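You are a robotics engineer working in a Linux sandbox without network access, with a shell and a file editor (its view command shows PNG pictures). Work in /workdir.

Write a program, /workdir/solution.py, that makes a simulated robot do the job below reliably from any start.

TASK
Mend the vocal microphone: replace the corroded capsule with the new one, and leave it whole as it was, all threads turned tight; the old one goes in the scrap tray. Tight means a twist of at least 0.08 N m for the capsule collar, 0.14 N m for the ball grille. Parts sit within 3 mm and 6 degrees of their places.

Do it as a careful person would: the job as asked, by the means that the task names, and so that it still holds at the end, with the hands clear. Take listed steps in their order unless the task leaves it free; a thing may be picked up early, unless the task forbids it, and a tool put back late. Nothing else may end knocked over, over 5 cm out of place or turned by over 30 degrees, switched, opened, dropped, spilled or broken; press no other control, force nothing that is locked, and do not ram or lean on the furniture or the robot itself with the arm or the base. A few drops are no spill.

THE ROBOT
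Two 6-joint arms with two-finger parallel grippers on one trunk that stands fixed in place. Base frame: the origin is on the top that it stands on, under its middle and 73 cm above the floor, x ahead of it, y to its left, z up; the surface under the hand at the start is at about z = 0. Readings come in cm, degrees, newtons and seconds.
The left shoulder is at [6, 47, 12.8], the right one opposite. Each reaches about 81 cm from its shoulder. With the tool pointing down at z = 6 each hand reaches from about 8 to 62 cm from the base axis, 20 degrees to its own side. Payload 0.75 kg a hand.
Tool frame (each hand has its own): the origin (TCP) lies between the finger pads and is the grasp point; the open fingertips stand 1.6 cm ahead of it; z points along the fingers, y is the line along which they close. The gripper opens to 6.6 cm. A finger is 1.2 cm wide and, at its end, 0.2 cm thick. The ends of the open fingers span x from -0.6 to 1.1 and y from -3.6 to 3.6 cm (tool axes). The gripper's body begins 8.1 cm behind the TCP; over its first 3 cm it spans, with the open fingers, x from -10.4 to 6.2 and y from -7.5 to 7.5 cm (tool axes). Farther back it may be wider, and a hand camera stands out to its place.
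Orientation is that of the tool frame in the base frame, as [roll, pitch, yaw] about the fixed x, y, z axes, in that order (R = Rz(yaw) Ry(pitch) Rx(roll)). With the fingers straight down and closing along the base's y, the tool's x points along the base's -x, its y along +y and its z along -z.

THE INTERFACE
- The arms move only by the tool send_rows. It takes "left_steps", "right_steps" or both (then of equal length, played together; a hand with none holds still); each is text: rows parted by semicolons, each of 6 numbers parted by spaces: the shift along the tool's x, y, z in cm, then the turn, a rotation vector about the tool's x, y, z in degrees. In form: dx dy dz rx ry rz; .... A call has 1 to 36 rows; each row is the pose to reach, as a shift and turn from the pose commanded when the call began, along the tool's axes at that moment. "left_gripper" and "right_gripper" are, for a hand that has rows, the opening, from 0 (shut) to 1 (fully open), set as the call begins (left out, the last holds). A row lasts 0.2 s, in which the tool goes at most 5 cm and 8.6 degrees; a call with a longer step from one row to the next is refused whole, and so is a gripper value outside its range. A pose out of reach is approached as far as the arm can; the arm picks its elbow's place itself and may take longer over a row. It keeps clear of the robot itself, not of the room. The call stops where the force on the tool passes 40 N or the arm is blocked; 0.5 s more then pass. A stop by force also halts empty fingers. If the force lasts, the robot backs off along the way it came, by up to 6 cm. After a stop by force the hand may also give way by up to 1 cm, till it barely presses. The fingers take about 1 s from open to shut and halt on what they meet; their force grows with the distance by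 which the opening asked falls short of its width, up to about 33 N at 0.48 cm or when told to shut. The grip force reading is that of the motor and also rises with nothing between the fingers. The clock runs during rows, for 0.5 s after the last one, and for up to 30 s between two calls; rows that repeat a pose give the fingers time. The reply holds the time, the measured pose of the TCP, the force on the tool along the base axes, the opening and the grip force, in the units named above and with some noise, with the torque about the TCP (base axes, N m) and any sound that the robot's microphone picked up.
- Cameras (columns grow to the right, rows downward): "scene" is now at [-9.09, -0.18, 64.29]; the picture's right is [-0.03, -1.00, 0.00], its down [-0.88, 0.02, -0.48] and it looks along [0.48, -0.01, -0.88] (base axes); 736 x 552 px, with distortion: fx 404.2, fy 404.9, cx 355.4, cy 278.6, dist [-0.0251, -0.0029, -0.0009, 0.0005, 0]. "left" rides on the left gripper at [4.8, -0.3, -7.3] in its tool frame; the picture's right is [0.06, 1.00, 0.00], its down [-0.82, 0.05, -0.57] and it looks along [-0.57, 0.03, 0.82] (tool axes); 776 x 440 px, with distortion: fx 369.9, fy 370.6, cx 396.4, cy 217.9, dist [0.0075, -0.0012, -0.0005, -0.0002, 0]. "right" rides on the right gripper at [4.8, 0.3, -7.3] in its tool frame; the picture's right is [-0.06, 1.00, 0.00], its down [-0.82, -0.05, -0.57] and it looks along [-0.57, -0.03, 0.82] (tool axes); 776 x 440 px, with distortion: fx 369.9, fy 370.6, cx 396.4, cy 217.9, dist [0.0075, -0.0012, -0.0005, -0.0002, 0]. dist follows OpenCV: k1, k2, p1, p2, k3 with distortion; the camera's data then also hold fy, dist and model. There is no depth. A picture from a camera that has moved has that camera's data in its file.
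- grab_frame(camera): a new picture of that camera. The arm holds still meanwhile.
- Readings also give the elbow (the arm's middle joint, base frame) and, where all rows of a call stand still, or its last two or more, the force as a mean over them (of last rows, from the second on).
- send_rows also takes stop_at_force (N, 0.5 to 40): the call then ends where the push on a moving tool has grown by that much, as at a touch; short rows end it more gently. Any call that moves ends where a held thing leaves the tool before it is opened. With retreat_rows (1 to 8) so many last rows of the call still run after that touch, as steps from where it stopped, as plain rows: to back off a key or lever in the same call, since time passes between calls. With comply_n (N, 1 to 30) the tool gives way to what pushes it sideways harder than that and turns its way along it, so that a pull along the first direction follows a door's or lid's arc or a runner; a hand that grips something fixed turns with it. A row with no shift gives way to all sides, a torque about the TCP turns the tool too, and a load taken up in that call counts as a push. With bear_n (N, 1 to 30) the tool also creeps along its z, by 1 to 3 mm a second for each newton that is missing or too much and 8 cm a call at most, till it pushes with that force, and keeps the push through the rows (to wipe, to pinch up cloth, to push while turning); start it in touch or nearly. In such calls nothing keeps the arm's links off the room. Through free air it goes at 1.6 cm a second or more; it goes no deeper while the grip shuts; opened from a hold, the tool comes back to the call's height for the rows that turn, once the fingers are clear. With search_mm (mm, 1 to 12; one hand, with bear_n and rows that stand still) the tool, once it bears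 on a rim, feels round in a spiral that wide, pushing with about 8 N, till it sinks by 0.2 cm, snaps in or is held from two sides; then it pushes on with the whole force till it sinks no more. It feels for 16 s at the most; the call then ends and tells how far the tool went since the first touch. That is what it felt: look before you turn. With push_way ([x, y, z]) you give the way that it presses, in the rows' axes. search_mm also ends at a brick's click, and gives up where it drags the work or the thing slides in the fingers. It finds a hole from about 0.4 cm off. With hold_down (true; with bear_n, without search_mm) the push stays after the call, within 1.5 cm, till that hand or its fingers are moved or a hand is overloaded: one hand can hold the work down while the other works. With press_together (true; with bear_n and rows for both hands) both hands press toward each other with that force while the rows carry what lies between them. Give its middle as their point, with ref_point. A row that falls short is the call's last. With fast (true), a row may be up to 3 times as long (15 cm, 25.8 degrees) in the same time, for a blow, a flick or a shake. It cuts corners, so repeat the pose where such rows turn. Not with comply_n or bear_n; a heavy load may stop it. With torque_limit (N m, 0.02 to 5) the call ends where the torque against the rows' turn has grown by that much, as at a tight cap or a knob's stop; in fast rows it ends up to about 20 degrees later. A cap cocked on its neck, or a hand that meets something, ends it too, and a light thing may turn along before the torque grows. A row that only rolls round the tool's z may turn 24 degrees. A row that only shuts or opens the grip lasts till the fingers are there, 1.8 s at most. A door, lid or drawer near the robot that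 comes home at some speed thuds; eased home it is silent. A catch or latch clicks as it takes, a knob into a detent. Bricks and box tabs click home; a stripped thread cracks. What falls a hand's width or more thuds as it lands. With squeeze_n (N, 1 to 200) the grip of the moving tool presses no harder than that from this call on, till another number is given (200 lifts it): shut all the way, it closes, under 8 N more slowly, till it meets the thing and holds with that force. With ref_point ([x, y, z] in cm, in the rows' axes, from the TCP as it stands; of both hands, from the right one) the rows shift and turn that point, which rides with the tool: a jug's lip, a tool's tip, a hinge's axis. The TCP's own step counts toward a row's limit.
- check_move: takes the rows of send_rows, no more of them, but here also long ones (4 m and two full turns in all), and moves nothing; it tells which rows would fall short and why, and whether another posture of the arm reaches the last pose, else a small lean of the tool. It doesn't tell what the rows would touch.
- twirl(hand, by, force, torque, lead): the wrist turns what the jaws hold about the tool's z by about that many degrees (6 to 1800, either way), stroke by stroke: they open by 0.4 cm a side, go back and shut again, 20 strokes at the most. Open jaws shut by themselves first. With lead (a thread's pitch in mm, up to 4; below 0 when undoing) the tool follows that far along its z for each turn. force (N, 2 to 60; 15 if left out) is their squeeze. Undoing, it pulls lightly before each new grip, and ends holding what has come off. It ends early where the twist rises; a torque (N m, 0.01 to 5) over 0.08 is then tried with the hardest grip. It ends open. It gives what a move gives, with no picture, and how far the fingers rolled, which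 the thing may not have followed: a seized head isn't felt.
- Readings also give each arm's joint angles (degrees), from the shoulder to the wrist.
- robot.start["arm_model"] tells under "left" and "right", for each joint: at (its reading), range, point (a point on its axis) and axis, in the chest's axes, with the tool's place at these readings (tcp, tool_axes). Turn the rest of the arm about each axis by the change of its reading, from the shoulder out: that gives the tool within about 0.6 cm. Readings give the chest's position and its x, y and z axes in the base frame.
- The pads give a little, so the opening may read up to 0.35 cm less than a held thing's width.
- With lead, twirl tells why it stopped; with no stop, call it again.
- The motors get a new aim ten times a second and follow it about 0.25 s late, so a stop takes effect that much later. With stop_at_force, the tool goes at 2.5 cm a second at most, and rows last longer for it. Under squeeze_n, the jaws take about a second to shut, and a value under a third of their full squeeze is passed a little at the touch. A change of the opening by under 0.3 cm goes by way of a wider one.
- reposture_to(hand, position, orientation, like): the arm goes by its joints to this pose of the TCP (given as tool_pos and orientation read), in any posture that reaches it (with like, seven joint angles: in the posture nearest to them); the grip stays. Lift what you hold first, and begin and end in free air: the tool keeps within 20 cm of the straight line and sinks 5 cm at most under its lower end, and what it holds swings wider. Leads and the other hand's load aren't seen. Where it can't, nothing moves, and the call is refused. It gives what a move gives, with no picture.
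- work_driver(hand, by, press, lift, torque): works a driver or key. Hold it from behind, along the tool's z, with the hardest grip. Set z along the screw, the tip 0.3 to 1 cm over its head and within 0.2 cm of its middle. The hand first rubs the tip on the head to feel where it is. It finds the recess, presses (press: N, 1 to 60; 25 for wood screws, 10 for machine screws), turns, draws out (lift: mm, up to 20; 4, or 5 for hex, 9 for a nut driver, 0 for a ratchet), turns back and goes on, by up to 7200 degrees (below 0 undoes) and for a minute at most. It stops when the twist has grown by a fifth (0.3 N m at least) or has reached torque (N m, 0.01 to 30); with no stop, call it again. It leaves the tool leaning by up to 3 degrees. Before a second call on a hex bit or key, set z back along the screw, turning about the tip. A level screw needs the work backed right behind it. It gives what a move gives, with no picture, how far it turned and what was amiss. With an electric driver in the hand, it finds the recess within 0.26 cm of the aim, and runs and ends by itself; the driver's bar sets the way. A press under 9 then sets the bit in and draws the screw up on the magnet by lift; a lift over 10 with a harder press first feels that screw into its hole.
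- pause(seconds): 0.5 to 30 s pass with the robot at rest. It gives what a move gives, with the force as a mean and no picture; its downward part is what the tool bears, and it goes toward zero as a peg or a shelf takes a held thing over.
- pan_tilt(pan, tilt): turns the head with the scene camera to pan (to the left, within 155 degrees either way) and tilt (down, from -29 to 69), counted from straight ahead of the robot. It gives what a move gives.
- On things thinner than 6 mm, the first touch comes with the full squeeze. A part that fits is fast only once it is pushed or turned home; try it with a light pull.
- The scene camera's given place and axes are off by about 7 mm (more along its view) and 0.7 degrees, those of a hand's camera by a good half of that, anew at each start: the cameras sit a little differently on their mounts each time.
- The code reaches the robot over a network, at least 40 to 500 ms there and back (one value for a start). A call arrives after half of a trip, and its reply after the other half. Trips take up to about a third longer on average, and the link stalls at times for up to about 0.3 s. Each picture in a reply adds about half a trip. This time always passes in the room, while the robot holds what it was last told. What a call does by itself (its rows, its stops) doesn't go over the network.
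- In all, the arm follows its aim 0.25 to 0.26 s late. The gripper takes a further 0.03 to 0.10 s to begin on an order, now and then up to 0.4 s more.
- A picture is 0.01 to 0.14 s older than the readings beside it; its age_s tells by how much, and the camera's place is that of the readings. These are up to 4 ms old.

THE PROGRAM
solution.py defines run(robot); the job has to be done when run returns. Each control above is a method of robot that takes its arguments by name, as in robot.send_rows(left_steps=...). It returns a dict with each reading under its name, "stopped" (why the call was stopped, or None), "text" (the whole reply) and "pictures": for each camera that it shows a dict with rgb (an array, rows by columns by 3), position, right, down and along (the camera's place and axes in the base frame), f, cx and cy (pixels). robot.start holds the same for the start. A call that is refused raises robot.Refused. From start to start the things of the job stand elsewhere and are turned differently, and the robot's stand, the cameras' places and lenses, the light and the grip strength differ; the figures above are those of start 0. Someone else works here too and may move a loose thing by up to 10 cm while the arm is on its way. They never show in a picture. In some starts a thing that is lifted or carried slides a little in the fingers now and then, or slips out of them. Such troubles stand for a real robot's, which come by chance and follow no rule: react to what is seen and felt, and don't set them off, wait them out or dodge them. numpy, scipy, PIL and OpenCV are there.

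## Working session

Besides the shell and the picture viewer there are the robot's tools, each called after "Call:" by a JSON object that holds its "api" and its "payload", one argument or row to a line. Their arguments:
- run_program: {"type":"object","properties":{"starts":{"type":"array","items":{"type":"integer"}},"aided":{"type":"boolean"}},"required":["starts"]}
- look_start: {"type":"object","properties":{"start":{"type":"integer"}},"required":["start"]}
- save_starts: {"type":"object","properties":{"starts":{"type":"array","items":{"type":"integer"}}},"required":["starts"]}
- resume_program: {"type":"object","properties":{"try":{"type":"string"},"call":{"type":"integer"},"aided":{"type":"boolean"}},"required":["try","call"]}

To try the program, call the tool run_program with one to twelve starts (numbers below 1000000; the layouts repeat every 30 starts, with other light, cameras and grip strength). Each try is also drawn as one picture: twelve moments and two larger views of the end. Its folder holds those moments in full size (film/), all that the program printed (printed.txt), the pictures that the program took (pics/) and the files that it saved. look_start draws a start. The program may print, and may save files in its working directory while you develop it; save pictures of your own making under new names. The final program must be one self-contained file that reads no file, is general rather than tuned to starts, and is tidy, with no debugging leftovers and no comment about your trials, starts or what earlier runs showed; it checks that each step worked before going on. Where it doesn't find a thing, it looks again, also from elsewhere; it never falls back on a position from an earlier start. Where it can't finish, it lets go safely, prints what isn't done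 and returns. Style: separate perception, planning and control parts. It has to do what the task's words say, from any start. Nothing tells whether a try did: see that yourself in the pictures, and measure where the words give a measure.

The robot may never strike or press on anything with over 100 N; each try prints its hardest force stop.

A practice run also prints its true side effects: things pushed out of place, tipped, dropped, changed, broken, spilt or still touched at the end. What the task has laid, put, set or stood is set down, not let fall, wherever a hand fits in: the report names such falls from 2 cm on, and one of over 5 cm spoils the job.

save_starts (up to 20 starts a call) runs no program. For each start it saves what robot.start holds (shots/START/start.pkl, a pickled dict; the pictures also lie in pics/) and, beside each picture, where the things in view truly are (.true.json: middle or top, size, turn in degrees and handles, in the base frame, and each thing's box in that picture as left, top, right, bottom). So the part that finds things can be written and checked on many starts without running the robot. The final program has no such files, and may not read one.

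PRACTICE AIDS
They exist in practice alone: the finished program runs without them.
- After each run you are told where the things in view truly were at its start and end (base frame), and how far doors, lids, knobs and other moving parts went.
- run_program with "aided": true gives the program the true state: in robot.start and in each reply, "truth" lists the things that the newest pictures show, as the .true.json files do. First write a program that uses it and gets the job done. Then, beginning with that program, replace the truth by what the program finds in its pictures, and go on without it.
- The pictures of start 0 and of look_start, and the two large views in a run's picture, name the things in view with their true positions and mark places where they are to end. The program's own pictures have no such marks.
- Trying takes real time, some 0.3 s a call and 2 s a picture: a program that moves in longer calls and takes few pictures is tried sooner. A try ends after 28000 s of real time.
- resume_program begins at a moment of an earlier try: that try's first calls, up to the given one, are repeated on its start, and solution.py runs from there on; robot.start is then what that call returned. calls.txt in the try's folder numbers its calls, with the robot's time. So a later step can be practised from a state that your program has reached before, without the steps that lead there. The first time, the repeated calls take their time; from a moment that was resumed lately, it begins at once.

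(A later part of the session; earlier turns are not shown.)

```bash
cd /workdir && cat src/e_arm.py src/f_hand.py
```

```text
# ======================================================================
# Control: the arm
# ======================================================================

class Arm:
    """Moves the left arm to true poses, in spite of its joints' offsets, softness and friction."""

    # How far each joint trails its command because of friction, in degrees.
    BAND = np.array([0.11, 0.38, 0.32, 0.04, 0.15, 0.06])

    def __init__(self, robot, rig):
        self.robot, self.rig = robot, rig
        self._take(robot.start)
        self.aim, self.sag = self.joints.copy(), np.zeros(6)

    def _take(self, reply):
        self.reply = reply
        rough = np.array(reply["left_joint angles"], float)[Chain.JOINTS]
        fine = self.rig.chain.solve(read_pose(reply), rough)
        self.joints = rough if fine is None else fine

    @property
    def pose(self):
        return self.rig.tool(self.joints)

    @property
    def width(self):
        return float(self.reply["left_gripper_width"])

    @property
    def force(self):
        return np.array(self.reply["left_ft_force"], float)

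    @property
    def twist(self):
        """The torque against a roll of the tool in the way that tightens."""
        return float(-np.array(self.reply["left_ft_torque"]) @ self.pose[:3, 2])

    def _send(self, aims, **options):
        """Sends joint aims as rows. Tells why the arm stopped, if it did."""
        forward = self.rig.chain.forward
        for first in range(0, len(aims), 36):
            batch, origin = aims[first:first + 36], inverse(forward(self.aim))
            rows = [np.r_[step[:3, 3], rotation_vector(step[:3, :3])] for step in (origin @ forward(aim) for aim in batch)]
            text = "; ".join(" ".join(f"{value:.4f}" for value in row) for row in rows)
            try:
                self._take(self.robot.send_rows(left_steps=text, **options))
            except self.robot.Refused as refusal:
                raise Setback(f"a move was refused: {refusal}") from None
            stopped = self.reply["stopped"]
            if stopped:
                self.aim = self._aim_after(stopped, [self.aim, *batch])
                return stopped
            self.aim = np.array(batch[-1])
            if np.abs(self.aim - self.joints - self.sag).max() > 8:
                self.aim = self.joints.copy()
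                return "the arm fell short"
        return None

    def _aim_after(self, stop, aims):
        """A stop leaves the command either on the rows' line or at the measured pose."""
        if "line" not in stop:
            return self.joints.copy()
        line = np.concatenate([np.linspace(a, b, 12) for a, b in zip(aims, aims[1:])])
        return line[np.abs(line - self.joints - self.sag).sum(1).argmin()]

    def _rows(self, start, end):
        """Joint aims that cut a move into rows which are short enough."""
        count = 1
        while True:
            aims = np.linspace(start, end, count + 1)
            poses = [self.rig.chain.forward(aim) for aim in aims]
            moves = np.array([difference(a, b) for a, b in zip(poses, poses[1:])])
            excess = max(np.linalg.norm(moves[:, :3], axis=1).max() / 3, np.linalg.norm(moves[:, 3:], axis=1).max() / 8,
                         np.abs(aims[1] - aims[0]).max() / 8)
            if excess <= 1:
                return list(aims[1:])
            count = int(np.ceil(count * excess))

    def _move(self, way, rest=0):
        """Passes through joint angles, leading each joint by as much as it will trail."""
        aims, last = [self.aim], self.joints
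        for joints in way:
            aims += self._rows(aims[-1], joints + self.sag + self.BAND * np.tanh((joints - last) / 0.08))
            last = joints
        stopped = self._send(aims[1:] + aims[-1:] * rest)
        if stopped:
            raise Setback(stopped)

    def _learn(self, before, joints):
        """Updates the joints' sag from where a move has left them."""
        lag, moved = self.aim - joints, np.clip((joints - before) / 0.15, -1, 1)
        held = np.clip(self.sag, lag - self.BAND, lag + self.BAND)
        self.sag += 0.6 * (held + np.abs(moved) * (lag - self.BAND * np.sign(moved) - held) - self.sag)

    def _joints_for(self, pose):
        joints = self.rig.joints_for(pose, self.joints)
        if joints is None:
            raise Setback("a pose is out of reach")
        return joints

    def travel(self, way):
        before = way[-2] if len(way) > 1 else self.joints
        self._move(way, rest=2)
        self._learn(before, self.joints)

    def settle(self, pose, tolerance=0.08):
        """Corrects the tool's pose in free air till it is within a tolerance."""
        for _ in range(10):
            error = difference(self.pose, pose)
            if np.hypot(*error[:2]) < tolerance and abs(error[2]) < tolerance + 0.04 and np.abs(error[3:]).max() < 0.7:
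                return
            before = self.joints
            self._move([self._joints_for(pose)])
            self._learn(before, self.joints)

    def creep(self, pose, step=0.5, force=7.5, give=1.2):
        """Goes straight to a pose in short steps. Gives up, and tells so, where the upright force
        against the move passes force, or the tool trails by more than give."""
        way = unit(pose[:3, 3] - self.pose[:3, 3])
        lead = left = (pose[:3, 3] - self.pose[:3, 3]) @ way
        while left > 0.15:
            before, lead = self.joints, lead - min(step, left)
            self._move([self._joints_for(shifted(pose, -way * lead))])
            left = (pose[:3, 3] - self.pose[:3, 3]) @ way
            if -self.force[2] * np.sign(way[2]) > force or left - lead > give:
                return False
            self._learn(before, self._joints_for(shifted(self.pose, way * max(left - lead - 0.1, 0))))
        return True

    def relax(self):
        """Takes the push off the tool."""
        self._move([self.joints])

    def grip(self, opening, squeeze=200):
        stopped = self._send([self.aim] * 2, left_gripper=opening / FULL_OPENING, squeeze_n=squeeze)
        if stopped:
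            raise Setback(stopped)

    def roll(self, angle, step=20.0, **options):
        """Rolls the tool about its z, the way that tightens if the angle is positive. Tells if it was stopped."""
        turns = np.linspace(0, angle, int(abs(angle) / step - 1e-6) + 2)[1:]
        return self._send([self.aim + self.rig.chain.roll * turn for turn in turns], **options)

    def wait(self, seconds):
        self._take(self.robot.pause(seconds=seconds))

    def look(self):
        return View(self.robot.grab_frame(camera="left")["pictures"]["left"], self.rig, self.joints, self.width)
# ======================================================================
# Control: looking and handling
# ======================================================================

class Scout:
    """Carries the hand's camera about, and enters what it finds in the record of the bench."""

    # Poses (TCP, heading, lean) that together show the table in front of the robot from all sides.
    SWEEP = (((21, 30, 26), 0, 20), ((12, 22, 25), 10, 25), ((16, 15, 24), 70, 10), ((14, 8, 24), 0, 15),
             ((20, 2, 24), -35, 0), ((20, 1, 24), -90, 0), ((18, 16, 25), -75, 18), ((26, 8, 24), -140, 0),
             ((26, 19, 24), -185, 10), ((22, 30, 24), -110, 15), ((17, 28, 24), -45, -15))

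    def __init__(self, hand):
        self.hand, self.arm, self.bench, self.planner = hand, hand.arm, hand.bench, hand.planner
        self.mapper = None

    def _views_from(self, poses):
        """Views from those of the poses that the hand can get to."""
        views = []
        for pose in poses:
            joints = self.planner.posture(pose)
            if joints is None:
                continue
            way = [joints] if self.bench.mic is None else self.hand.way_to(pose)
            if way is not None:
                self.arm.travel(way)
                views.append(self.arm.look())
        return views

    def sweep(self, turn=0.0):
        views = self._views_from(frame(at, tool_axes(heading + turn, lean)) for at, heading, lean in self.SWEEP)
        if not views:
            raise Setback("the table can't be looked over")
        return views

    def look_at(self, point, distance, count, without=None):
        """Views of a point from different sides."""
        views = []
        for _ in range(count):
            self.hand.go(self.planner.viewpoint(np.array(point), distance, [view.tool for view in views], without))
            views.append(self.arm.look())
        return views

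    def survey(self):
        """Calibrates the arm and its camera, and finds the things on the table."""
        bench, calibration = self.bench, Calibration(self.arm.rig)
        for turn in (0, 15, -15):
            calibration.add(self.sweep(turn))
            calibration.by_features()
            self.mapper = Mapper(calibration.views)
            bench.mic = find_microphone(self.mapper, calibration.views)
            if bench.mic is not None:
                break
        else:
            raise Setback("the microphone wasn't found")
        calibration.add(self._views_from(frame((*bench.mic, 22.5), tool_axes(heading)) for heading in (-170, -100, -10, 80)))
        bench.mic = calibration.by_edges(bench.mic)
        self.chart(calibration.views)

    def chart(self, views):
        bench, mapper = self.bench, self.mapper
        bench.tray = mapper.tray(views)
        known = mapper.near(bench.mic, 8)
        if bench.tray is not None:
            known |= mapper.near(bench.tray.mean(0), 9)
        relief = mapper.relief(views) * ~known
        open_table = ndimage.maximum_filter(relief, 7) < 9
        for spot, _ in mapper.spots(views, NEW.colour, 1.0, 2.0, ndimage.minimum_filter(relief, 3) < 9, 1):
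            bench.places[NEW] = spot
            known |= mapper.near(spot, 2)
            relief *= ~mapper.near(spot, 3)
        holes = mapper.spots(views, "hole", 0.5, STAND[1], open_table & ~known & mapper.near(bench.mic, 28), 1)
        bench.lumps = [spot for spot, merit in holes if merit > 0.2]
        bench.set_relief(relief)

    def _spots(self, part, views, within=True):
        """Likely places of a loose part."""
        mapper, shape = self.mapper, part.shape
        allowed = (ndimage.minimum_filter(self.bench.relief, 5) < 9) & ~mapper.near(self.bench.mic, 2) & within
        for other, pose in self.bench.poses.items():
            allowed &= ~mapper.near(other.waist_at(pose), other.shape.radius + 0.5)
        return [spot for spot, _ in mapper.spots(views, part.colour, shape.radius, 0.55 * shape.height, allowed)]

    def _inspect(self, part, place):
        """Looks closely at a place; tells the part's pose if it rests there or near by."""
        for _ in range(2):
            self.bench.lose(part, place)
            views = self.look_at((*place, 1.5), 19, 2, part)
            spots = self._spots(part, views, self.mapper.near(place, 9))
            for spot in spots[:2]:
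                if np.linalg.norm(spot - place) < 4:
                    pose, support = find_resting(part, spot, views, self.bench.shapes(part))
                    if support > SEEN:
                        return pose
            if not spots or np.linalg.norm(spots[0] - place) < 4:
                break
            place = spots[0]
        return None

    def on_microphone(self, part):
        """The pose of a part on the microphone, or None if it isn't there."""
        views = self.look_at((*self.bench.mic, part.seat + part.waist), 16, 2, part)
        pose, support = find_on_microphone(part, views, self.bench.shapes(part), self.bench.mic)
        return pose if support > SEEN + 0.1 else None

    def _places(self, part, last):
        """Places to look for a part: where it was last, then around there, then anywhere on the table."""
        if last is not None:
            if not self.bench.over_mic(last):
                yield last
            yield from self._spots(part, self.look_at((*last, 1.5), 28, 3, part))
        for turn in (0, 15):
            yield from self._spots(part, self.sweep(turn))

    def find(self, part):
        bench, last = self.bench, self.bench.places.get(part)
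        pose = self.on_microphone(part) if last is not None and bench.over_mic(last) else None
        places = self._places(part, last)
        bench.take(part)
        while pose is None and (place := next(places, None)) is not None:
            with suppress(NoWay):
                pose = self._inspect(part, place)
        if pose is None:
            bench.take(part)
            raise Setback(f"the {part.name} wasn't found")
        bench.put(part, pose)

    def find_tray(self):
        """Finds the scrap tray, and returns the views that showed it."""
        bench = self.bench
        searches = [self.sweep, lambda: self.sweep(15)]
        if bench.tray is not None:
            searches.insert(0, lambda: self.look_at((*bench.tray.mean(0), 1.0), 26, 2))
        for search in searches:
            with suppress(NoWay):
                views = search()
                tray = self.mapper.tray(views)
                if tray is not None:
                    bench.tray = tray
                    return views
        raise Setback("the scrap tray wasn't found")


class Hand:
    """Takes up, sets down, fits and turns the parts."""

    def __init__(self, arm, bench):
        self.arm, self.bench, self.planner = arm, bench, Planner(arm.rig, bench)
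        self.load = None

    def way_to(self, pose):
        return self.planner.way(self.arm.joints, pose, self.arm.width, self.load)

    def go(self, pose):
        way = None if pose is None else self.way_to(pose)
        if way is None:
            self.planner.shun()
            raise NoWay("there is no clear way")
        self.arm.travel(way)

    @property
    def emptied(self):
        """Whether the load has left the fingers."""
        return self.load is not None and self.arm.width < 0.4 * self.load.part.width

    def check_load(self):
        """Sees how the part lies in the fingers, and returns the view."""
        load, view = self.load, self.arm.look()
        if self.emptied:
            raise Setback(f"the {load.part.name} isn't in the fingers")
        hold, support = find_held(load, view)
        load.seen = support > SEEN + 0.1
        if load.seen:
            load.hold = hold
        return view

    def pick(self, part, pose):
        """Takes up a part from the table or from the microphone."""
        bench, planner = self.bench, self.planner
        grasp = planner.grasp(part, pose)
        if grasp is None:
            bench.lose(part, part.waist_at(pose))
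            raise Setback(f"the {part.name} can't be reached")
        self.go(planner.grip_on(part, pose, *grasp)[0] @ frame(-UP * planner.STANDOFF))
        found, support = find_again(part, pose, [self.arm.look()], bench.shapes(part))
        if support < SEEN:
            bench.lose(part, part.waist_at(pose))
            raise Setback(f"the {part.name} isn't where it was")
        tool, load = planner.grip_on(part, pose if part in bench.stack else found, *grasp)
        self._reach(part, tool)
        if not self._lift(load):
            raise Setback(f"the {part.name} is stuck")

    def _fumble(self, part, message):
        self.planner.shun()
        self.bench.lose(part, self.arm.pose[:2, 3])
        return Setback(message)

    def _reach(self, part, tool):
        """Brings the open fingers around a part."""
        arm = self.arm
        arm.grip(opening_for(part))
        arm.settle(tool @ frame(-UP * (self.planner.STANDOFF - 1)), 0.2)
        if arm.creep(tool, 0.7):
            arm.settle(tool)
        elif np.linalg.norm(arm.pose[:3, 3] - tool[:3, 3]) < 0.4:
            arm.relax()
        else:
            raise self._fumble(part, f"the fingers met something beside the {part.name}")

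    def _close_on(self, part):
        self.arm.grip(0, part.squeeze)
        if abs(self.arm.width - part.width) > 0.4:
            raise self._fumble(part, f"the fingers didn't close on the {part.name}")

    def _lift(self, load):
        """Shuts the fingers on a part and lifts it clear, unless it is fast. Tells if it came."""
        arm, part = self.arm, load.part
        self._close_on(part)
        self.load = load
        if not arm.creep(shifted(arm.pose, UP * 1.2), 0.4, 16, 0.9):
            self.release()
            return False
        self.bench.take(part)
        self.raise_load()
        self.check_load()
        return True

    def raise_load(self):
        """Takes the load straight up till it is clear of the microphone and of the table."""
        tool = self.arm.pose
        foot = apply(tool, self.load.hold[:3, 3])
        rise = (self.load.part.entry + 2 if self.bench.over_mic(foot) and foot[2] > 10 else 4.0) - foot[2]
        if rise > 0.3:
            self.arm.creep(shifted(tool, UP * rise), 0.6, 16)

    def release(self):
        self.arm.relax()
        load, self.load = self.load, None
        self.arm.grip(opening_for(load.part))

    def withdraw(self):
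        """Draws the open fingers straight back, and opens them wide."""
        self.arm.creep(self.arm.pose @ frame(-UP * self.planner.STANDOFF), 1.0, 25, 2.0)
        self.arm.grip(FULL_OPENING)

    def set_down(self, pose):
        """Lowers the load to a pose and lets it go there, unless something is in the way. Tells if it did."""
        arm, load = self.arm, self.load
        self.go(shifted(pose @ inverse(load.hold), UP * 5))
        self.check_load()
        tool = pose @ inverse(load.hold)
        arm.settle(shifted(tool, UP * 4), 0.2)
        if arm.creep(shifted(tool, UP * 0.7), 0.7):
            arm.creep(shifted(tool, -UP * 0.5), 0.25, 6.0, 0.8)
        if arm.pose[2, 3] > tool[2, 3] + 1.5:
            self.planner.shun()
            arm.creep(shifted(tool, UP * 5), 0.7, 16)
            return False
        self.release()
        self.bench.put(load.part, pose)
        self.withdraw()
        return True

    def slide_on(self, heading, miss):
        """Lowers the load onto the microphone, aiming off by miss, and lets it go if it went down to its seat."""
        arm, bench, load, part = self.arm, self.bench, self.load, self.load.part
        self.go(bench.on_mic(part.entry + 2, heading) @ inverse(load.hold))
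        view = self.check_load()
        if not load.seen or load.slant > part.slant:
            return False
        axis = find_handle(bench.mic, view, bench.shapes()[1:] + [(part.shape, view.tool @ load.hold)])

        def tool_at(height):
            return upright(*(axis + miss), height, heading) @ inverse(load.hold)

        arm.settle(tool_at(part.entry + 1.2), 0.15)
        arm.creep(tool_at(part.entry + 0.3), 0.4)
        arm.settle(tool_at(part.entry + 0.3), 0.05)
        arm.creep(tool_at(part.seat - 0.9), 0.3, 10, 0.9)
        if (arm.pose @ load.hold)[2, 3] > part.seat + 0.25:
            arm.relax()
            return False
        self.release()
        bench.stack.append(part)
        self.withdraw()
        return True

    def _surround(self, part, foot, turn):
        """Brings the open fingers around a threaded part. Returns the heading at which tightening strokes begin."""
        planner = self.planner
        heading = planner.stroke(part)
        if heading is None:
            raise Setback(f"the hand has no room to turn the {part.name}")
        tool = planner.screwing(part, foot, heading - turn)
        self.go(shifted(tool, UP * planner.STANDOFF))
        self._reach(part, tool)
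        return heading

    def _roll(self, angle):
        stopped = self.arm.roll(angle)
        if stopped:
            raise Setback(stopped)

    def _regrip(self, part, foot, heading):
        """Opens the fingers a little, rolls them to a heading and shuts them on the part again."""
        arm, tool = self.arm, self.planner.screwing(part, foot, heading)
        arm.grip(min(part.width + 1.2, FULL_OPENING))
        self._roll((self.planner.posture(tool) - arm.joints) @ arm.rig.chain.roll)
        arm.settle(tool)
        self._close_on(part)

    def unscrew(self, part, foot):
        """Turns a part till its thread lets go, and lifts it off."""
        arm, planner = self.arm, self.planner
        heading = self._surround(part, foot, planner.STROKE)
        for _ in range(int(2.5 * THREAD_TURNS * 360 / planner.STROKE)):
            self._regrip(part, min(foot, part.seat), heading - planner.STROKE)
            self._roll(-planner.STROKE)
            foot += THREAD_PITCH * planner.STROKE / 360
            if foot > part.seat + 0.01:
                arm.grip(min(part.width + 1.2, FULL_OPENING))
                tool, load = planner.grip_on(part, self.bench.on_mic(part.seat), tool_axes(heading), part.depth)
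                arm.settle(tool)
                if self._lift(load):
                    return
        raise Setback(f"the {part.name} doesn't come off")

    def tighten(self, part, foot):
        """Turns a part till its thread has met the shoulder. Tells if it did."""
        planner, stops = self.planner, 0
        heading = self._surround(part, foot, 0)
        for _ in range(int(2.5 * THREAD_TURNS * 360 / planner.STROKE)):
            self._regrip(part, max(foot, part.home), heading)
            foot -= THREAD_PITCH * planner.STROKE / 360
            stops = stops + 1 if self._tightening_stroke(part) else 0
            # A stop that comes earlier than the thread's length suggests has to be felt again from a new grip.
            if stops > (foot > part.home + 0.03):
                break
        else:
            stops = 0
        self.arm.grip(opening_for(part))
        self.withdraw()
        return stops > 0

    def _tightening_stroke(self, part):
        """Rolls briskly till the twist rises, then by little steps. Tells if the full twist was reached."""
        arm, start, slack = self.arm, self.arm.aim, None
        while (left := self.planner.STROKE - (arm.aim - start) @ arm.rig.chain.roll) > 2:
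            if slack is None or slack > 5:
                slack = 0 if arm.roll(left, 8, torque_limit=0.08) else None
                continue
            arm.roll(2.0)
            if arm.twist > part.twist:
                return True
            slack = slack + 1 if arm.twist < 0.08 else 0
        return False
```

```bash
cd /workdir && cat src/g_job.py src/c4_maps.py src/c5_finding.py
```

```text
# ======================================================================
# Control: the job
# ======================================================================

class Job:
    """Takes the microphone apart, scraps the old capsule and builds it up with the new one."""

    MOST_STEPS, MOST_SETBACKS = 120, 30

    def __init__(self, robot):
        self.arm, self.bench = Arm(robot, Rig(robot.start)), Bench()
        self.hand = Hand(self.arm, self.bench)
        self.scout, self.planner = Scout(self.hand), self.hand.planner
        self.scrapped, self.unchecked, self.misses = False, None, 0

    def run(self):
        """Tells if the job got done."""
        setbacks = 0
        for _ in range(self.MOST_STEPS):
            try:
                if self.step():
                    return True
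            except Setback as setback:
                print("Setback:", setback)
                with suppress(Setback):
                    self.recover()
                setbacks += 1
                if setbacks == self.MOST_SETBACKS:
                    break
        return False

    def step(self):
        """Does the next thing that is due. Tells if the job is done."""
        bench, stack = self.bench, self.bench.stack
        loose = [part for part in (MENDED if self.scrapped else (OLD, *MENDED)) if part not in stack]
        if bench.relief is None:
            self.scout.survey()
        elif self.hand.load:
            self.deliver(self.hand.load)
        elif missing := [part for part in loose if part not in bench.poses]:
            self.find(missing[0])
        elif perched := [part for part in loose if bench.over_mic(bench.places[part])]:
            self.take(perched[0])
        elif OLD in stack:
            self.take(stack[-1])
        elif not self.scrapped:
            self.take(OLD)
        elif self.unchecked in stack:
            self.secure(self.unchecked)
        elif loose:
            self.take(loose[0])
        else:
            return self.check_scrap()
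        return False

    def find(self, part):
        self.scout.find(part)
        if part is OLD and self.bench.poses[OLD][2, 3] < 5:
            self.scout.find_tray()
            self.scrapped = self.bench.in_tray(self.bench.places[OLD])

    def take(self, part):
        bench = self.bench
        pose = bench.on_mic(part.home) if part in bench.stack else bench.poses[part]
        if part is OLD:
            self.scout.find_tray()
        if part.twist and bench.over_mic(pose[:3, 3]) and abs(pose[2, 3] - part.home) < 0.45:
            self.hand.unscrew(part, pose[2, 3])
        else:
            self.hand.pick(part, pose)

    def deliver(self, load):
        """Brings the part in the fingers to the tray, onto the microphone or, to wait or be gripped anew, to the table."""
        due = self.scrapped and load.part in MENDED[len(self.bench.stack):][:1]
        fits = due and load.seen and load.slant < load.part.slant and self.misses % 4 < 3
        heading = self.planner.fitting(load) if fits else None
        if load.part is OLD:
            self.scrap(load)
        elif heading is not None:
            self.fit(load.part, heading)
        else:
            self.park(load)
            self.misses += self.misses % 4 == 3

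    def park(self, load):
        pose = self.planner.parking(load)
        if pose is None:
            raise Setback(f"there is no place for the {load.part.name}")
        if not self.hand.set_down(pose):
            self.bench.lumps.append(load.part.waist_at(pose)[:2])
            raise Setback(f"something is in the way of the {load.part.name}")

    def scrap(self, load):
        tilts = {tilt: 0.2 * abs(tilt) for tilt in range(-180, 180, 10)}
        pose = self.planner.laying(load, self.bench.tray.mean(0), TRAY_FLOOR, tilts)
        if pose is None or not self.hand.set_down(pose):
            self.scout.find_tray()
            raise Setback("the corroded capsule can't be laid in the tray")
        self.bench.lose(OLD, self.bench.places[OLD])
        self.check_scrap()

    def check_scrap(self):
        """Sees whether the corroded capsule is in the tray."""
        views = self.scout.find_tray()
        self.scrapped = self.scout.mapper.holds(views, self.bench.tray)
        if not self.scrapped:
            self.bench.lose(OLD, self.bench.places[OLD])
            self.find(OLD)
        return self.scrapped

    def fit(self, part, heading):
        turn = np.radians(137.5 * self.misses)
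        miss = np.array([np.cos(turn), np.sin(turn)]) * (0.08 if self.misses > 1 else 0)
        self.misses += 1
        self.unchecked = part
        if not self.hand.slide_on(heading, miss):
            self.planner.shun()
            raise Setback(f"the {part.name} didn't slide on")

    def secure(self, part):
        """Sees that a part which was put on sits right, and screws it down if it has a thread."""
        foot = self.check_seat(part, part.seat)
        if part.twist:
            if not self.hand.tighten(part, foot):
                self.bench.lose(part, self.bench.mic)
                raise Setback(f"the thread of the {part.name} doesn't take")
            self.check_seat(part, part.home)
        self.unchecked, self.misses = None, 0

    def check_seat(self, part, height):
        """Sees that a part stands straight on the microphone, no higher than it should. Returns its height."""
        pose = self.scout.on_microphone(part)
        if pose is None:
            self.bench.lose(part, self.bench.mic)
            raise Setback(f"the {part.name} isn't on the microphone")
        if pose[2, 3] > height + min(0.13 + 0.03 * self.misses, 0.25) or tilt_of(pose) > 5:
            self.bench.put(part, pose)
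            raise Setback(f"the {part.name} doesn't sit right")
        return pose[2, 3]

    def recover(self):
        """Gets the hand clear after a setback, and notes what it has lost."""
        hand, arm, bench = self.hand, self.arm, self.bench
        arm.wait(1.5)
        if hand.emptied:
            bench.lose(hand.load.part, arm.pose[:2, 3])
            hand.load = None
        if hand.load:
            hand.raise_load()
            return
        arm.grip(min(arm.width + 1.5, FULL_OPENING))
        if bench.mic is None or bench.distances(arm.pose[None, :3, 3], bench.posts())[0] < 4:
            hand.withdraw()
        arm.grip(FULL_OPENING)

    def stand_back(self):
        """Sets down what the hand still holds, and takes the hand away from the work."""
        for _ in range(4):
            with suppress(Setback):
                if self.hand.load:
                    self.recover()
                if self.hand.load:
                    self.park(self.hand.load)
                if self.bench.mic is not None:
                    self.hand.go(frame((*self.planner.OPEN_AIR, 25), FINGERS_DOWN))
                return

    def undone(self):
        """What is left to do, in words."""
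        stack = self.bench.stack
        left = [] if self.scrapped else ["the corroded capsule isn't in the scrap tray"]
        return left + [f"the {part.name} isn't fitted" for part in MENDED if part not in stack or part is self.unchecked]


def run(robot):
    job = Job(robot)
    done = job.run()
    job.stand_back()
    if done:
        print("The microphone is mended and the corroded capsule is in the scrap tray.")
    else:
        print("Not done:", "; ".join(job.undone()) or "the last check couldn't be made")
# ======================================================================
# Perception: colours and maps of the table
# ======================================================================

class Mapper:
    """Lays what many views show over a grid on the table. Colours count relative to the table's own."""

    CELL = 0.5
    GRID = np.stack(np.meshgrid(np.arange(-14, 54, CELL), np.arange(-42, 54, CELL), indexing="ij"), axis=-1)
    COLOURS = {
        "wood": ((-0.09, -0.35, -1.1), (0.2, 0.13, 2)),
        "hole": ((-0.1, -0.6, -9), (0.5, 0.3, -0.9)),
        "slate": ((-0.6, 0.42, -9), (-0.28, 0.75, 0.1)),
        "blue": ((-1.5, 0.72, -9), (-0.3, 2.0, 2)),
        "red": ((0.45, -0.1, -9), (2.5, 0.7, 2)),
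        "yellow": ((-0.3, -3.0, -9), (0.25, -0.6, 2)),
        "brown": ((0.13, -0.4, -9), (0.45, 0.1, 0)),
        "grey": ((-0.32, 0.16, -1.2), (-0.07, 0.55, 2)),
    }

    def __init__(self, views):
        hues = np.concatenate([view.hues[view.clear > 0][::40] for view in views])
        bright = hues[hues[:, 2] > np.percentile(hues[:, 2], 25)]
        self.wood = np.median(bright[bright[:, 1] < np.percentile(bright[:, 1], 70)], axis=0)

    def mask(self, view, colour):
        low, high = self.COLOURS[colour] + self.wood.astype(float)
        return (cv2.inRange(view.hues, low, high) > 0) * view.clear

    def _votes(self, views, masks, height):
        points = np.dstack([self.GRID, np.full(self.GRID.shape[:2], height)])
        return sum(sample(mask, view.project(points)) for view, mask in zip(views, masks))

    def share(self, views, colour, height):
        """For each cell, the share of the views that show a colour at that height over it."""
        hits = self._votes(views, [self.mask(view, colour) for view in views], height)
        return hits / (self._votes(views, [view.clear for view in views], height) + 1.0)

    def spots(self, views, colour, radius, height, allowed=True, count=3):
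        """The best places for a patch of a colour, each with how well it stands out from its surroundings."""
        share = self.share(views, colour, height)
        inner, outer = (ndimage.gaussian_filter(share, size * radius / self.CELL) for size in (0.6, 1.6))
        merit = (inner - outer) * allowed
        peaks = np.argwhere((merit == ndimage.maximum_filter(merit, int(4 * radius / self.CELL) | 1)) & (merit > 0.02))
        found = [(self.GRID[tuple(peak)], float(merit[tuple(peak)])) for peak in peaks]
        return sorted(found, key=lambda spot: -spot[1])[:count]

    def relief(self, views):
        """For each cell, the least height at which two views see past it to the bare table."""
        masks = [cv2.erode(self.mask(view, "wood"), np.ones((3, 3), np.uint8)) for view in views]
        heights = np.full(self.GRID.shape[:2], 28.0)
        for height in range(26, -1, -2):
            heights[self._votes(views, masks, height) > 1.5] = height
        # Things hide the table behind them too, so they count as rising with the distance from their edge.
        inward = ndimage.distance_transform_edt(heights > 0) * self.CELL
        return ndimage.grey_opening(np.minimum(heights, 7 + 1.5 * inward), 3)

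    def tray(self, views):
        """The four corners of the scrap tray, or None if the views don't show all of it."""
        red = np.minimum(self.share(views, "red", 0.2), self.share(views, "red", TRAY_RIM)) > 0.4
        labels, count = ndimage.label(ndimage.binary_closing(red, iterations=2))
        if not count:
            return None
        cells = self.GRID[labels == 1 + np.bincount(labels.ravel())[1:].argmax()]
        box = cv2.minAreaRect(cells.astype(np.float32))
        return cv2.boxPoints(box).astype(float) if 7 < min(box[1]) and max(box[1]) < 12 else None

    def holds(self, views, tray):
        """Whether something the size of a capsule lies in the tray."""
        inner = tray.mean(0) + 0.75 * (tray - tray.mean(0))
        inside = np.zeros(self.GRID.shape[:2], np.uint8)
        cv2.fillConvexPoly(inside, np.round((inner - self.GRID[0, 0]) / self.CELL).astype(np.int32)[:, ::-1], 1)
        return ((self.share(views, "red", TRAY_FLOOR + 1) < 0.3) * inside).sum() * self.CELL ** 2 > 1.0

    @classmethod
    def near(cls, place, radius):
        return np.linalg.norm(cls.GRID - place[:2], axis=-1) < radius
# ======================================================================
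# Perception: finding the parts
# ======================================================================

# The share of its outline that the pictures must bear out for a thing to count as seen.
SEEN, PLAINLY_SEEN = 0.35, 0.55


def find_microphone(mapper, views):
    """Where the whole microphone stands, or None."""
    fits = [fit_pose(GRILLE.shape, upright(*spot, GRILLE.home), views, (4, 4, 0.8, 0, 0, 0))
            for spot, _ in mapper.spots(views, "slate", 3.5, 1.5)]
    pose, support = max(fits, key=lambda fit: fit[1], default=(None, 0))
    return pose[:2, 3] if support > SEEN - 0.1 else None


def find_resting(part, place, views, others):
    """The pose and support of a part that rests near a place in any way, on the table or on something low."""
    guesses = [(part.resting(place, 1.0, 0, tilt), (1.6, 1.6, 1.7, 0, 0, 0)) for tilt in (0, 180)]
    guesses += [(part.resting(place, 0.3, heading, part.lying), (0.7, 1.4, 1.4, 16, 10, 0)) for heading in range(0, 360, 30)]
    seeds = [(seed, spread) for pose, spread in guesses for seed in search_pose(part.shape, pose, views, spread, others, 2)]
    rough = sorted((refine_pose(part.shape, seed, views, spread, others, (4, 2))[::-1] + (spread,) for seed, spread in seeds),
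                   key=lambda fit: -fit[0])
    return max((refine_pose(part.shape, pose, views, spread, others) for _, pose, spread in rough[:4]), key=lambda fit: fit[1])


def find_again(part, pose, views, others):
    """The pose and support of a part that should still be about where it was."""
    spread = (0.1, 0.9, 0.9, 8, 2, 0) if abs(pose[2, 2]) < 0.8 else (0.9, 0.9, 0.06, 0, 0, 0)
    return fit_pose(part.shape, pose, views, spread, others)


def find_on_microphone(part, views, others, place):
    """The pose and support of a part that sits on the microphone, or has stuck on its way down."""
    fits = [fit_pose(part.shape, upright(*place, part.seat), views, (0.06, 0.06, 0.4, 3, 3, 0), others)]
    if fits[0][1] < PLAINLY_SEEN:
        fits += [fit_pose(part.shape, upright(*place, height), views, (0.5, 0.5, 0.6, 18, 18, 0), others)
                 for height in np.arange(part.entry + 0.2, part.seat, -0.9)]
    return max(((pose, support * (pose[2, 3] > part.home - 0.22)) for pose, support in fits), key=lambda fit: fit[1])


def find_handle(place, view, others):
    """The place of the microphone's axis, corrected by as much as one view shows beyond doubt."""
    pose, support = fit_pose(HANDLE, upright(*place), [view], (0.4, 0.4, 0, 0, 0, 0), others)
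    gap = pose[:2, 3] - place
    return place + unit(gap) * max(np.linalg.norm(gap) - 0.05, 0) * (support > SEEN)


def find_held(load, view):
    """The pose in the tool's frame, and the support, of a part in the fingers."""
    best = None, 0.0
    for spread in ((0.6, 0.25, 0.6, 2, 10, 0), (1.2, 0.25, 1.4, 3, 45, 0)):
        if best[1] < PLAINLY_SEEN:
            best = max(fit_pose(load.part.shape, view.tool @ load.hold, [view], spread), best, key=lambda fit: fit[1])
    return inverse(view.tool) @ best[0], best[1]
```

```bash
cd /workdir && cat dev/tr.sh; ls runs | tail -15; grep -n "" runs/030_start17/trace.txt | sed -n '1,140p' | cut -c1-190 | awk 'NR>55'
```

```text
#!/bin/bash
# tr.sh run from to : trace lines between two calls
awk -v a=$2 -v b=$3 '$1>=a && $1<=b' /workdir/runs/$1/trace.txt | cut -c1-${4:-170}
027_start0
028_start0
029_start0
029_start3
029_start8
030_start1
030_start15
030_start16
030_start17
030_start20
030_start21
030_start22
030_start25
030_start27
030_start5
56: 294 scrap corroded@[ 0.53 -0.06  3.26]z[-0.  0. -1.]
57: 294  set_down [18.   -4.75  0.4 ]z[0. 0. 1.]
58: 296   find_held corroded [ 0.46 -0.05  3.22]z[ 0.02  0.   -1.  ] sup 0.58 err[0.17 0.64 0.08] tilt 2/1 0.2s
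59: 302    creep 7.54->4.30 True err [ 0.05 -0.04  0.01] F [-0.1 -1.8  1.9] n 5
60: 305    creep 4.32->3.10 False err [ 0.11 -0.04  0.49] F [ 1.8 -5.5  8.8] n 3
61: 314    creep 3.61->9.61 True err [-0.07 -0.05  0.07] F [-0.4 -1.5 -3.5] n 7
62: 315  check_scrap
63: 315   find_tray
64: 319   holds -> True 0.0s
65: 319 take new
66: 319  pick new [ 8.74 14.95  1.27]z[-0.1  -0.99 -0.11]
67: 321   find_again new [ 8.73 14.91  1.12]z[-0.1  -0.99 -0.1 ] sup 0.60 err[-0.34  0.27 -0.07] tilt 96/94 0.2s
68: 330    creep 6.73->1.81 True err [0.03 0.03 0.04] F [ 0.3 -1.   1.9] n 7
69: 335    creep 1.71->2.91 True err [-0.1  -0.02  0.12] F [ 0.1  0.9 -5.6] n 4
70: 338    creep 3.03->4.67 True err [-0.04 -0.07  0.06] F [-0.2 -1.9 -3.8] n 3
71: 339   find_held new [ 3.02 -0.07  0.95]z[-1.   -0.   -0.01] sup 0.50 err[-0.31  0.24 -0.05] tilt 95/94 0.4s
72: 339 park new@[ 3.02 -0.07  0.95]z[-1.   -0.   -0.01]
73: 339  parking -> [26.33 28.65  1.15]z[-0.86  0.5  -0.07] 0.1s
74: 339  set_down [26.33 28.65  1.15]z[-0.86  0.5  -0.07]
75: 341   find_held new [ 3.1  -0.05  0.44]z[-0.99 -0.    0.12] sup 0.49 err[-0.84  0.73  0.07] tilt 102/94 0.5s
76: 347    creep 5.76->2.44 True err [ 0.03  0.02 -0.08] F [1.  0.  2.7] n 5
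77: 350    creep 2.36->1.24 False err [ 0.03 -0.13  0.55] F [-1.7  0.9 10.1] n 3
78: 358    creep 1.75->7.75 True err [-0.01  0.03  0.01] F [-1.   0.5 -5.4] n 6
79: 359 take new
80: 359  pick new [26.33 28.65  1.15]z[-0.86  0.5  -0.07]
81: 361   find_again new [26.24 28.56  1.11]z[-0.87  0.5  -0.07] sup 0.68 err[-0.84  0.76 -0.03] tilt 94/94 0.2s
82: 370    creep 6.54->2.16 True err [-0.24  0.1   0.01] F [-2.7  1.5 -0.1] n 7
83: 375    creep 2.31->3.51 True err [-0.06 -0.07  0.01] F [ 0.5  0.6 -4.3] n 3
84: 378    creep 3.52->5.02 True err [-0.02 -0.04  0.13] F [ 1.5  0.2 -5. ] n 3
85: 379   find_held new [-1.83 -0.04  2.6 ]z[ 0.88 -0.   -0.47] sup 0.58 err[-0.67  0.75 -0.22] tilt 93/95 0.2s
86: 379 park new@[-1.83 -0.04  2.6 ]z[ 0.88 -0.   -0.47]
87: 379  parking -> [25.35 27.67  1.15]z[-0.5   0.86 -0.07] 0.1s
88: 379  set_down [25.35 27.67  1.15]z[-0.5   0.86 -0.07]
89: 381   find_held new [-1.97 -0.08  2.43]z[ 0.91  0.01 -0.42] sup 0.55 err[-0.76  0.71 -0.18] tilt 98/97 0.4s
90: 387    creep 6.34->3.04 True err [ 0.06  0.05 -0.1 ] F [2.  0.  1.9] n 5
91: 391    creep 2.94->1.84 False err [ 0.13 -0.1   0.31] F [-1.4  3.6  9. ] n 4
92: 399    creep 2.19->7.40 True err [ 0.06 -0.03  0.  ] F [ 0.   0.4 -3. ] n 6
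93: 400 take new
94: 400  pick new [25.35 27.67  1.15]z[-0.5   0.86 -0.07]
95: 402   find_again new [25.49 27.69  1.11]z[-0.5   0.86 -0.06] sup 0.65 err[-0.88  0.92 -0.02] tilt 94/94 0.2s
96: 411    creep 6.45->2.17 True err [-0.1   0.05  0.02] F [-3.1  2.6  1.2] n 7
97: 416    creep 2.15->3.35 True err [-0.02  0.13 -0.06] F [-0.7 -1.6 -3.7] n 3
98: 419    creep 3.28->5.06 True err [ 0.02  0.07 -0.09] F [-0.9  0.1 -4.8] n 3
99: 420   find_held new [-1.93 -0.06  2.28]z[ 0.9   0.   -0.43] sup 0.62 err[-0.79  0.87 -0.07] tilt 94/94 0.2s
100: 420 park new@[-1.93 -0.06  2.28]z[ 0.9   0.   -0.43]
101: 420  parking -> [26.33 28.65  1.15]z[-0.86  0.5  -0.07] 0.1s
102: 420  set_down [26.33 28.65  1.15]z[-0.86  0.5  -0.07]
103: 422   find_held new [-1.95 -0.05  2.34]z[ 0.9  -0.   -0.43] sup 0.56 err[-0.75  0.83 -0.08] tilt 94/94 0.2s
104: 428    creep 6.32->2.93 True err [-0.02  0.04 -0.08] F [ 0.5 -0.4  0.7] n 5
105: 432    creep 2.85->1.73 False err [ 0.03 -0.1   0.4 ] F [-9.   2.5 13.9] n 4
106: 440    creep 2.20->7.40 True err [-0.13 -0.01  0.02] F [ 0.7 -0.1 -4.5] n 6
107: 441 take new
108: 441  pick new [26.33 28.65  1.15]z[-0.86  0.5  -0.07]
109: 443   find_again new [26.46 28.48  1.11]z[-0.86  0.51 -0.06] sup 0.64 err[-0.82  0.81 -0.02] tilt 94/94 0.2s
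110: 452    creep 6.48->2.17 True err [-0.05  0.17 -0.03] F [-4.2  2.9  1.6] n 7
111: 459    creep 2.21->3.41 True err [-0.03  0.04  0.03] F [ 0.1  0.  -4.6] n 3
112: 462    creep 3.44->5.05 True err [-0.12 -0.04 -0.01] F [ 0.8  0.6 -4.2] n 3
113: 463   find_held new [-1.97 -0.01  2.63]z[ 0.88 -0.01 -0.47] sup 0.57 err[-0.65  0.75 -0.17] tilt 92/95 0.5s
114: 463 park new@[-1.97 -0.01  2.63]z[ 0.88 -0.01 -0.47]
115: 463  parking -> [25.35 27.67  1.15]z[-0.5   0.86 -0.07] 0.1s
116: 463  set_down [25.35 27.67  1.15]z[-0.5   0.86 -0.07]
117: 465   find_held new [-2.04 -0.1   2.58]z[ 0.89  0.01 -0.45] sup 0.57 err[-0.78  0.74 -0.13] tilt 96/95 0.5s
118: 472    creep 6.41->3.03 True err [ 0.01 -0.14  0.06] F [0.6 0.2 1.3] n 5
119: 477    creep 3.09->1.83 False err [ 0.11 -0.17  0.24] F [-3.7  4.5 13.4] n 5
120: 485    creep 2.09->7.22 True err [-0.11  0.05 -0.07] F [ 0.2 -0.5 -5.1] n 6
121: 486 take new
122: 486  pick new [25.35 27.67  1.15]z[-0.5   0.86 -0.07]
123: 488   find_again new [25.51 27.67  1.07]z[-0.51  0.86 -0.06] sup 0.64 err[-0.87  0.89 -0.05] tilt 93/94 0.2s
124: 497    creep 6.53->2.15 True err [-0.04  0.03  0.08] F [-0.8  1.6  1. ] n 7
125: 501    creep 2.19->3.39 True err [ 0.   -0.02 -0.09] F [-1.  -0.6 -2.7] n 3
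126: 504    creep 3.30->5.10 True err [-0.01  0.02  0.03] F [-0.4 -0.3 -4.3] n 3
127: 505   find_held new [-2.04 -0.06  2.42]z[ 0.91  0.   -0.42] sup 0.61 err[-0.85  0.92 -0.08] tilt 95/94 0.2s
128: 505 park new@[-2.04 -0.06  2.42]z[ 0.91  0.   -0.42]
129: 505  parking -> [26.33 28.65  1.15]z[-0.86  0.5  -0.07] 0.1s
130: 505  set_down [26.33 28.65  1.15]z[-0.86  0.5  -0.07]
131: 507   find_held new [-2.   -0.06  2.41]z[ 0.9   0.   -0.43] sup 0.60 err[-0.88  0.85 -0.05] tilt 93/94 0.2s
132: 513    creep 6.36->2.97 True err [ 0.07  0.02 -0.07] F [-0.4 -0.9  1.6] n 5
133: 516    creep 2.90->1.77 False err [ 0.04 -0.06  0.48] F [-3.8  0.9  7.8] n 3
134: 524    creep 2.32->7.51 True err [-0.02  0.04 -0.11] F [ 1.7  0.8 -4.7] n 6
135: 525 take new
136: 525  pick new [26.33 28.65  1.15]z[-0.86  0.5  -0.07]
137: 527   find_again new [26.47 28.48  1.12]z[-0.86  0.5  -0.06] sup 0.66 err[-0.81  0.9   0.  ] tilt 93/94 0.2s
138: 537    creep 6.56->2.20 True err [ 0.18 -0.28  0.13] F [-1.9  3.5 -0.8] n 8
139: 543    settle [-0.04  0.04 -0.05  0.09  0.33 -0.49] n 6
140: 547    creep 2.14->3.34 True err [ 0.  -0.1 -0.1] F [ 1.2 -0.7 -3.1] n 3
```

```bash
cd /workdir && dev/tr.sh 030_start22 320 520 | grep -v "creep.*True" 
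```

```text
 332    creep 4.32->3.15 False err [ 0.03 -0.14  0.37] F [-1.1  5.5  7. ] n 7
 342  check_scrap
 342   find_tray
 346   holds -> True 0.0s
 346 take new
 346  pick new [24.24  4.97  1.13]z[-0.32  0.95 -0.06]
 348   find_again new [24.25  4.86  1.15]z[-0.31  0.95 -0.08] sup 0.68 err[ 0.09 -0.43 -0.  ] tilt 94/94 0.2s
 367   find_held new [-1.93  0.07  2.51]z[ 0.89  0.01 -0.45] sup 0.64 err[ 0.09 -0.42 -0.15] tilt 93/95 0.3s
 367 park new@[-1.93  0.07  2.51]z[ 0.89  0.01 -0.45]
 367  parking -> [ 7.3  15.4   1.15]z[ 0.26  0.96 -0.07] 0.1s
 367  set_down [ 7.3  15.4   1.15]z[ 0.26  0.96 -0.07]
 369   find_held new [-1.92  0.08  2.22]z[ 0.91  0.   -0.42] sup 0.65 err[ 0.07 -0.3   0.12] tilt 96/95 0.2s
 378    creep 2.76->1.67 False err [ 0.02 -0.14  0.6 ] F [ 2.3  2.3 10.5] n 3
 387 take new
 387  pick new [ 7.3  15.4   1.15]z[ 0.26  0.96 -0.07]
 389   find_again new [ 7.15 15.16  1.18]z[ 0.25  0.96 -0.08] sup 0.70 err[ 0.11 -0.4   0.03] tilt 95/94 0.2s
 408   find_held new [-1.57  0.08  3.14]z[ 0.81  0.   -0.59] sup 0.64 err[ 0.09 -0.4   0.02] tilt 89/88 0.2s
 408 fitting -> 0 0.1s
 408 fit new 0
 408  slide_on 0 [0. 0.]
 410   find_held new [-1.5   0.09  3.23]z[ 0.79  0.   -0.61] sup 0.68 err[ 0.05 -0.26 -0.07] tilt 3/3 0.2s
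 410   find_handle [-0.01  0.03]
 426   SOUND ['heard: snap']
 428    creep 17.28->14.77 False err [0.08 0.01 0.81] F [-2.2  6.3 14.8] n 9
 433 !! Setback: a pose is out of reach
 433 recover
 435 secure new
 439  find_on_microphone new [18.96 -0.61 12.49]z[0.01 0.01 1.  ] sup 0.74 err[ 0.07 -0.33 -0.03] tilt 1/0 0.3s
 439 take collar
 439  pick collar [24. 18.  0.]z[0. 0. 1.]
 441   find_again collar [23.89 18.05 -0.01]z[0. 0. 1.] sup 0.76 err[ 0.13 -0.31 -0.07] tilt 0/0 0.2s
 463   find_held collar [0.35 0.09 1.9 ]z[ 0.01  0.   -1.  ] sup 0.78 err[ 0.13 -0.37 -0.  ] tilt 0/0 0.2s
 463 fitting -> -75 0.0s
 463 fit collar -75
 463  slide_on -75 [0. 0.]
 465   find_held collar [0.36 0.09 1.9 ]z[ 0.01  0.   -1.  ] sup 0.70 err[ 0.07 -0.33 -0.03] tilt 0/1 0.2s
 465   find_handle [0. 0.]
 484    creep 18.60->14.44 False err [ 0.15 -0.02  0.9 ] F [ 3.1 -6.7 12.9] n 13
 493 secure collar
 497  find_on_microphone collar [18.99 -0.54 13.49]z[ 0. -0.  1.] sup 0.71 err[ 0.09 -0.29  0.03] tilt 0/0 0.3s
 497  tighten collar 13.49
 513    roll 180 did 180 twist 0.01 w 2.65 [19.12 -0.62 15.7 ]
 519    roll 180 did 180 twist 0.05 w 2.64 [19.   -0.7  15.21]
```

```bash
cd /workdir && dev/tr.sh 030_start25 20 200 | grep -v "creep.*True" | head -90; echo ------; dev/tr.sh 030_start15 290 380 | head -50
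```

```text
  30 mic [14.68  5.12] errors [ 0.27 -0.61 -0.65  1.4   2.34  0.16 -0.09 -0.58 -0.16 -0.01 -0.1 ] tray [ 15.67 -12.02] stand [array([11.5, 18. ])] new [12.5  0. ]
  30 find new
  30  _inspect new [12.5  0. ]
  32 !! Setback: there is no clear way
  32 recover
  35 find new
  35  _inspect new [12.5  0. ]
  37 !! Setback: there is no clear way
  37 recover
  40 find new
  40  _inspect new [12.5  0. ]
  42 !! Setback: there is no clear way
  42 recover
  45 find new
  45  _inspect new [12.5  0. ]
  47 !! Setback: there is no clear way
  47 recover
  50 find new
  50  _inspect new [12.5  0. ]
  59  _inspect new [12.5  0. ]
  59  sweep 0
  81  _inspect new [12.5  0. ]
  81  sweep 15
 103  _inspect new [12.5  0.5]
 103 !! Setback: the new capsule wasn't found
 103 recover
 106 find new
 106  sweep 0
 128  _inspect new [12.5  0. ]
 133   find_resting new [12.46  0.15 -0.05]z[0. 0. 1.] sup 0.73 err[ 0.06  0.17 -0.07] tilt 0/0 4.1s
 133 take grille
 133  unscrew grille 12.20
 200   find_held grille [0.42 0.01 3.5 ]z[-0.    0.02 -1.  ] sup 0.64 err[-0.02  0.14 -0.06] tilt 1/1 0.3s
 200 park grille@[0.42 0.01 3.5 ]z[-0.    0.02 -1.  ]
 200  parking -> [23. 15.  0.]z[0. 0. 1.] 0.1s
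 200  set_down [23. 15.  0.]z[0. 0. 1.]
------
 295    creep 7.48->4.41 True err [-0.   -0.16  0.09] F [ 0.5 -5.1  1.4] n 6
 296    creep 4.50->3.21 False err [-0.01 -0.17  2.05] F [-2.9 13.5 -1.2] n 1
 300    creep 5.26->8.71 True err [ 0.03 -0.23  0.36] F [-2.3 13.  -2.2] n 4
 300  find_tray
 304   sweep
 326 !! Setback: the corroded capsule can't be laid in the tray
 326 recover
 327 scrap corroded@[ 0.46 -0.03  3.2 ]z[ 0.03 -0.02 -1.  ]
 327  set_down [ 16.05 -13.37   0.55]z[0.09 0.33 0.94]
 329   find_held corroded [ 0.47 -0.02  3.41]z[ 0.   -0.02 -1.  ] sup 0.64 err[ 0.24 -0.25 -0.12] tilt 18/18 0.2s
 340    creep 8.05->4.62 True err [-0.01 -0.04 -0.09] F [ 0.1 -2.   2.8] n 7
 347    creep 4.53->3.42 False err [ 0.07 -0.09  0.34] F [0.3 3.3 7.1] n 7
 356    creep 3.92->9.57 True err [-0.03  0.02 -0.04] F [ 1.6 -6.7 -2.9] n 7
 357  check_scrap
 357   find_tray
 361   holds -> True 0.0s
 361 take new
 361  pick new [11.86 12.15 -0.02]z[0. 0. 1.]
 363   find_again new [11.84 12.15 -0.02]z[0. 0. 1.] sup 0.83 err[-0.01 -0.3  -0.05] tilt 0/0 0.2s
 373    creep 8.43->3.28 True err [-0.05  0.19 -0.15] F [-1.3  5.   1. ] n 8
```

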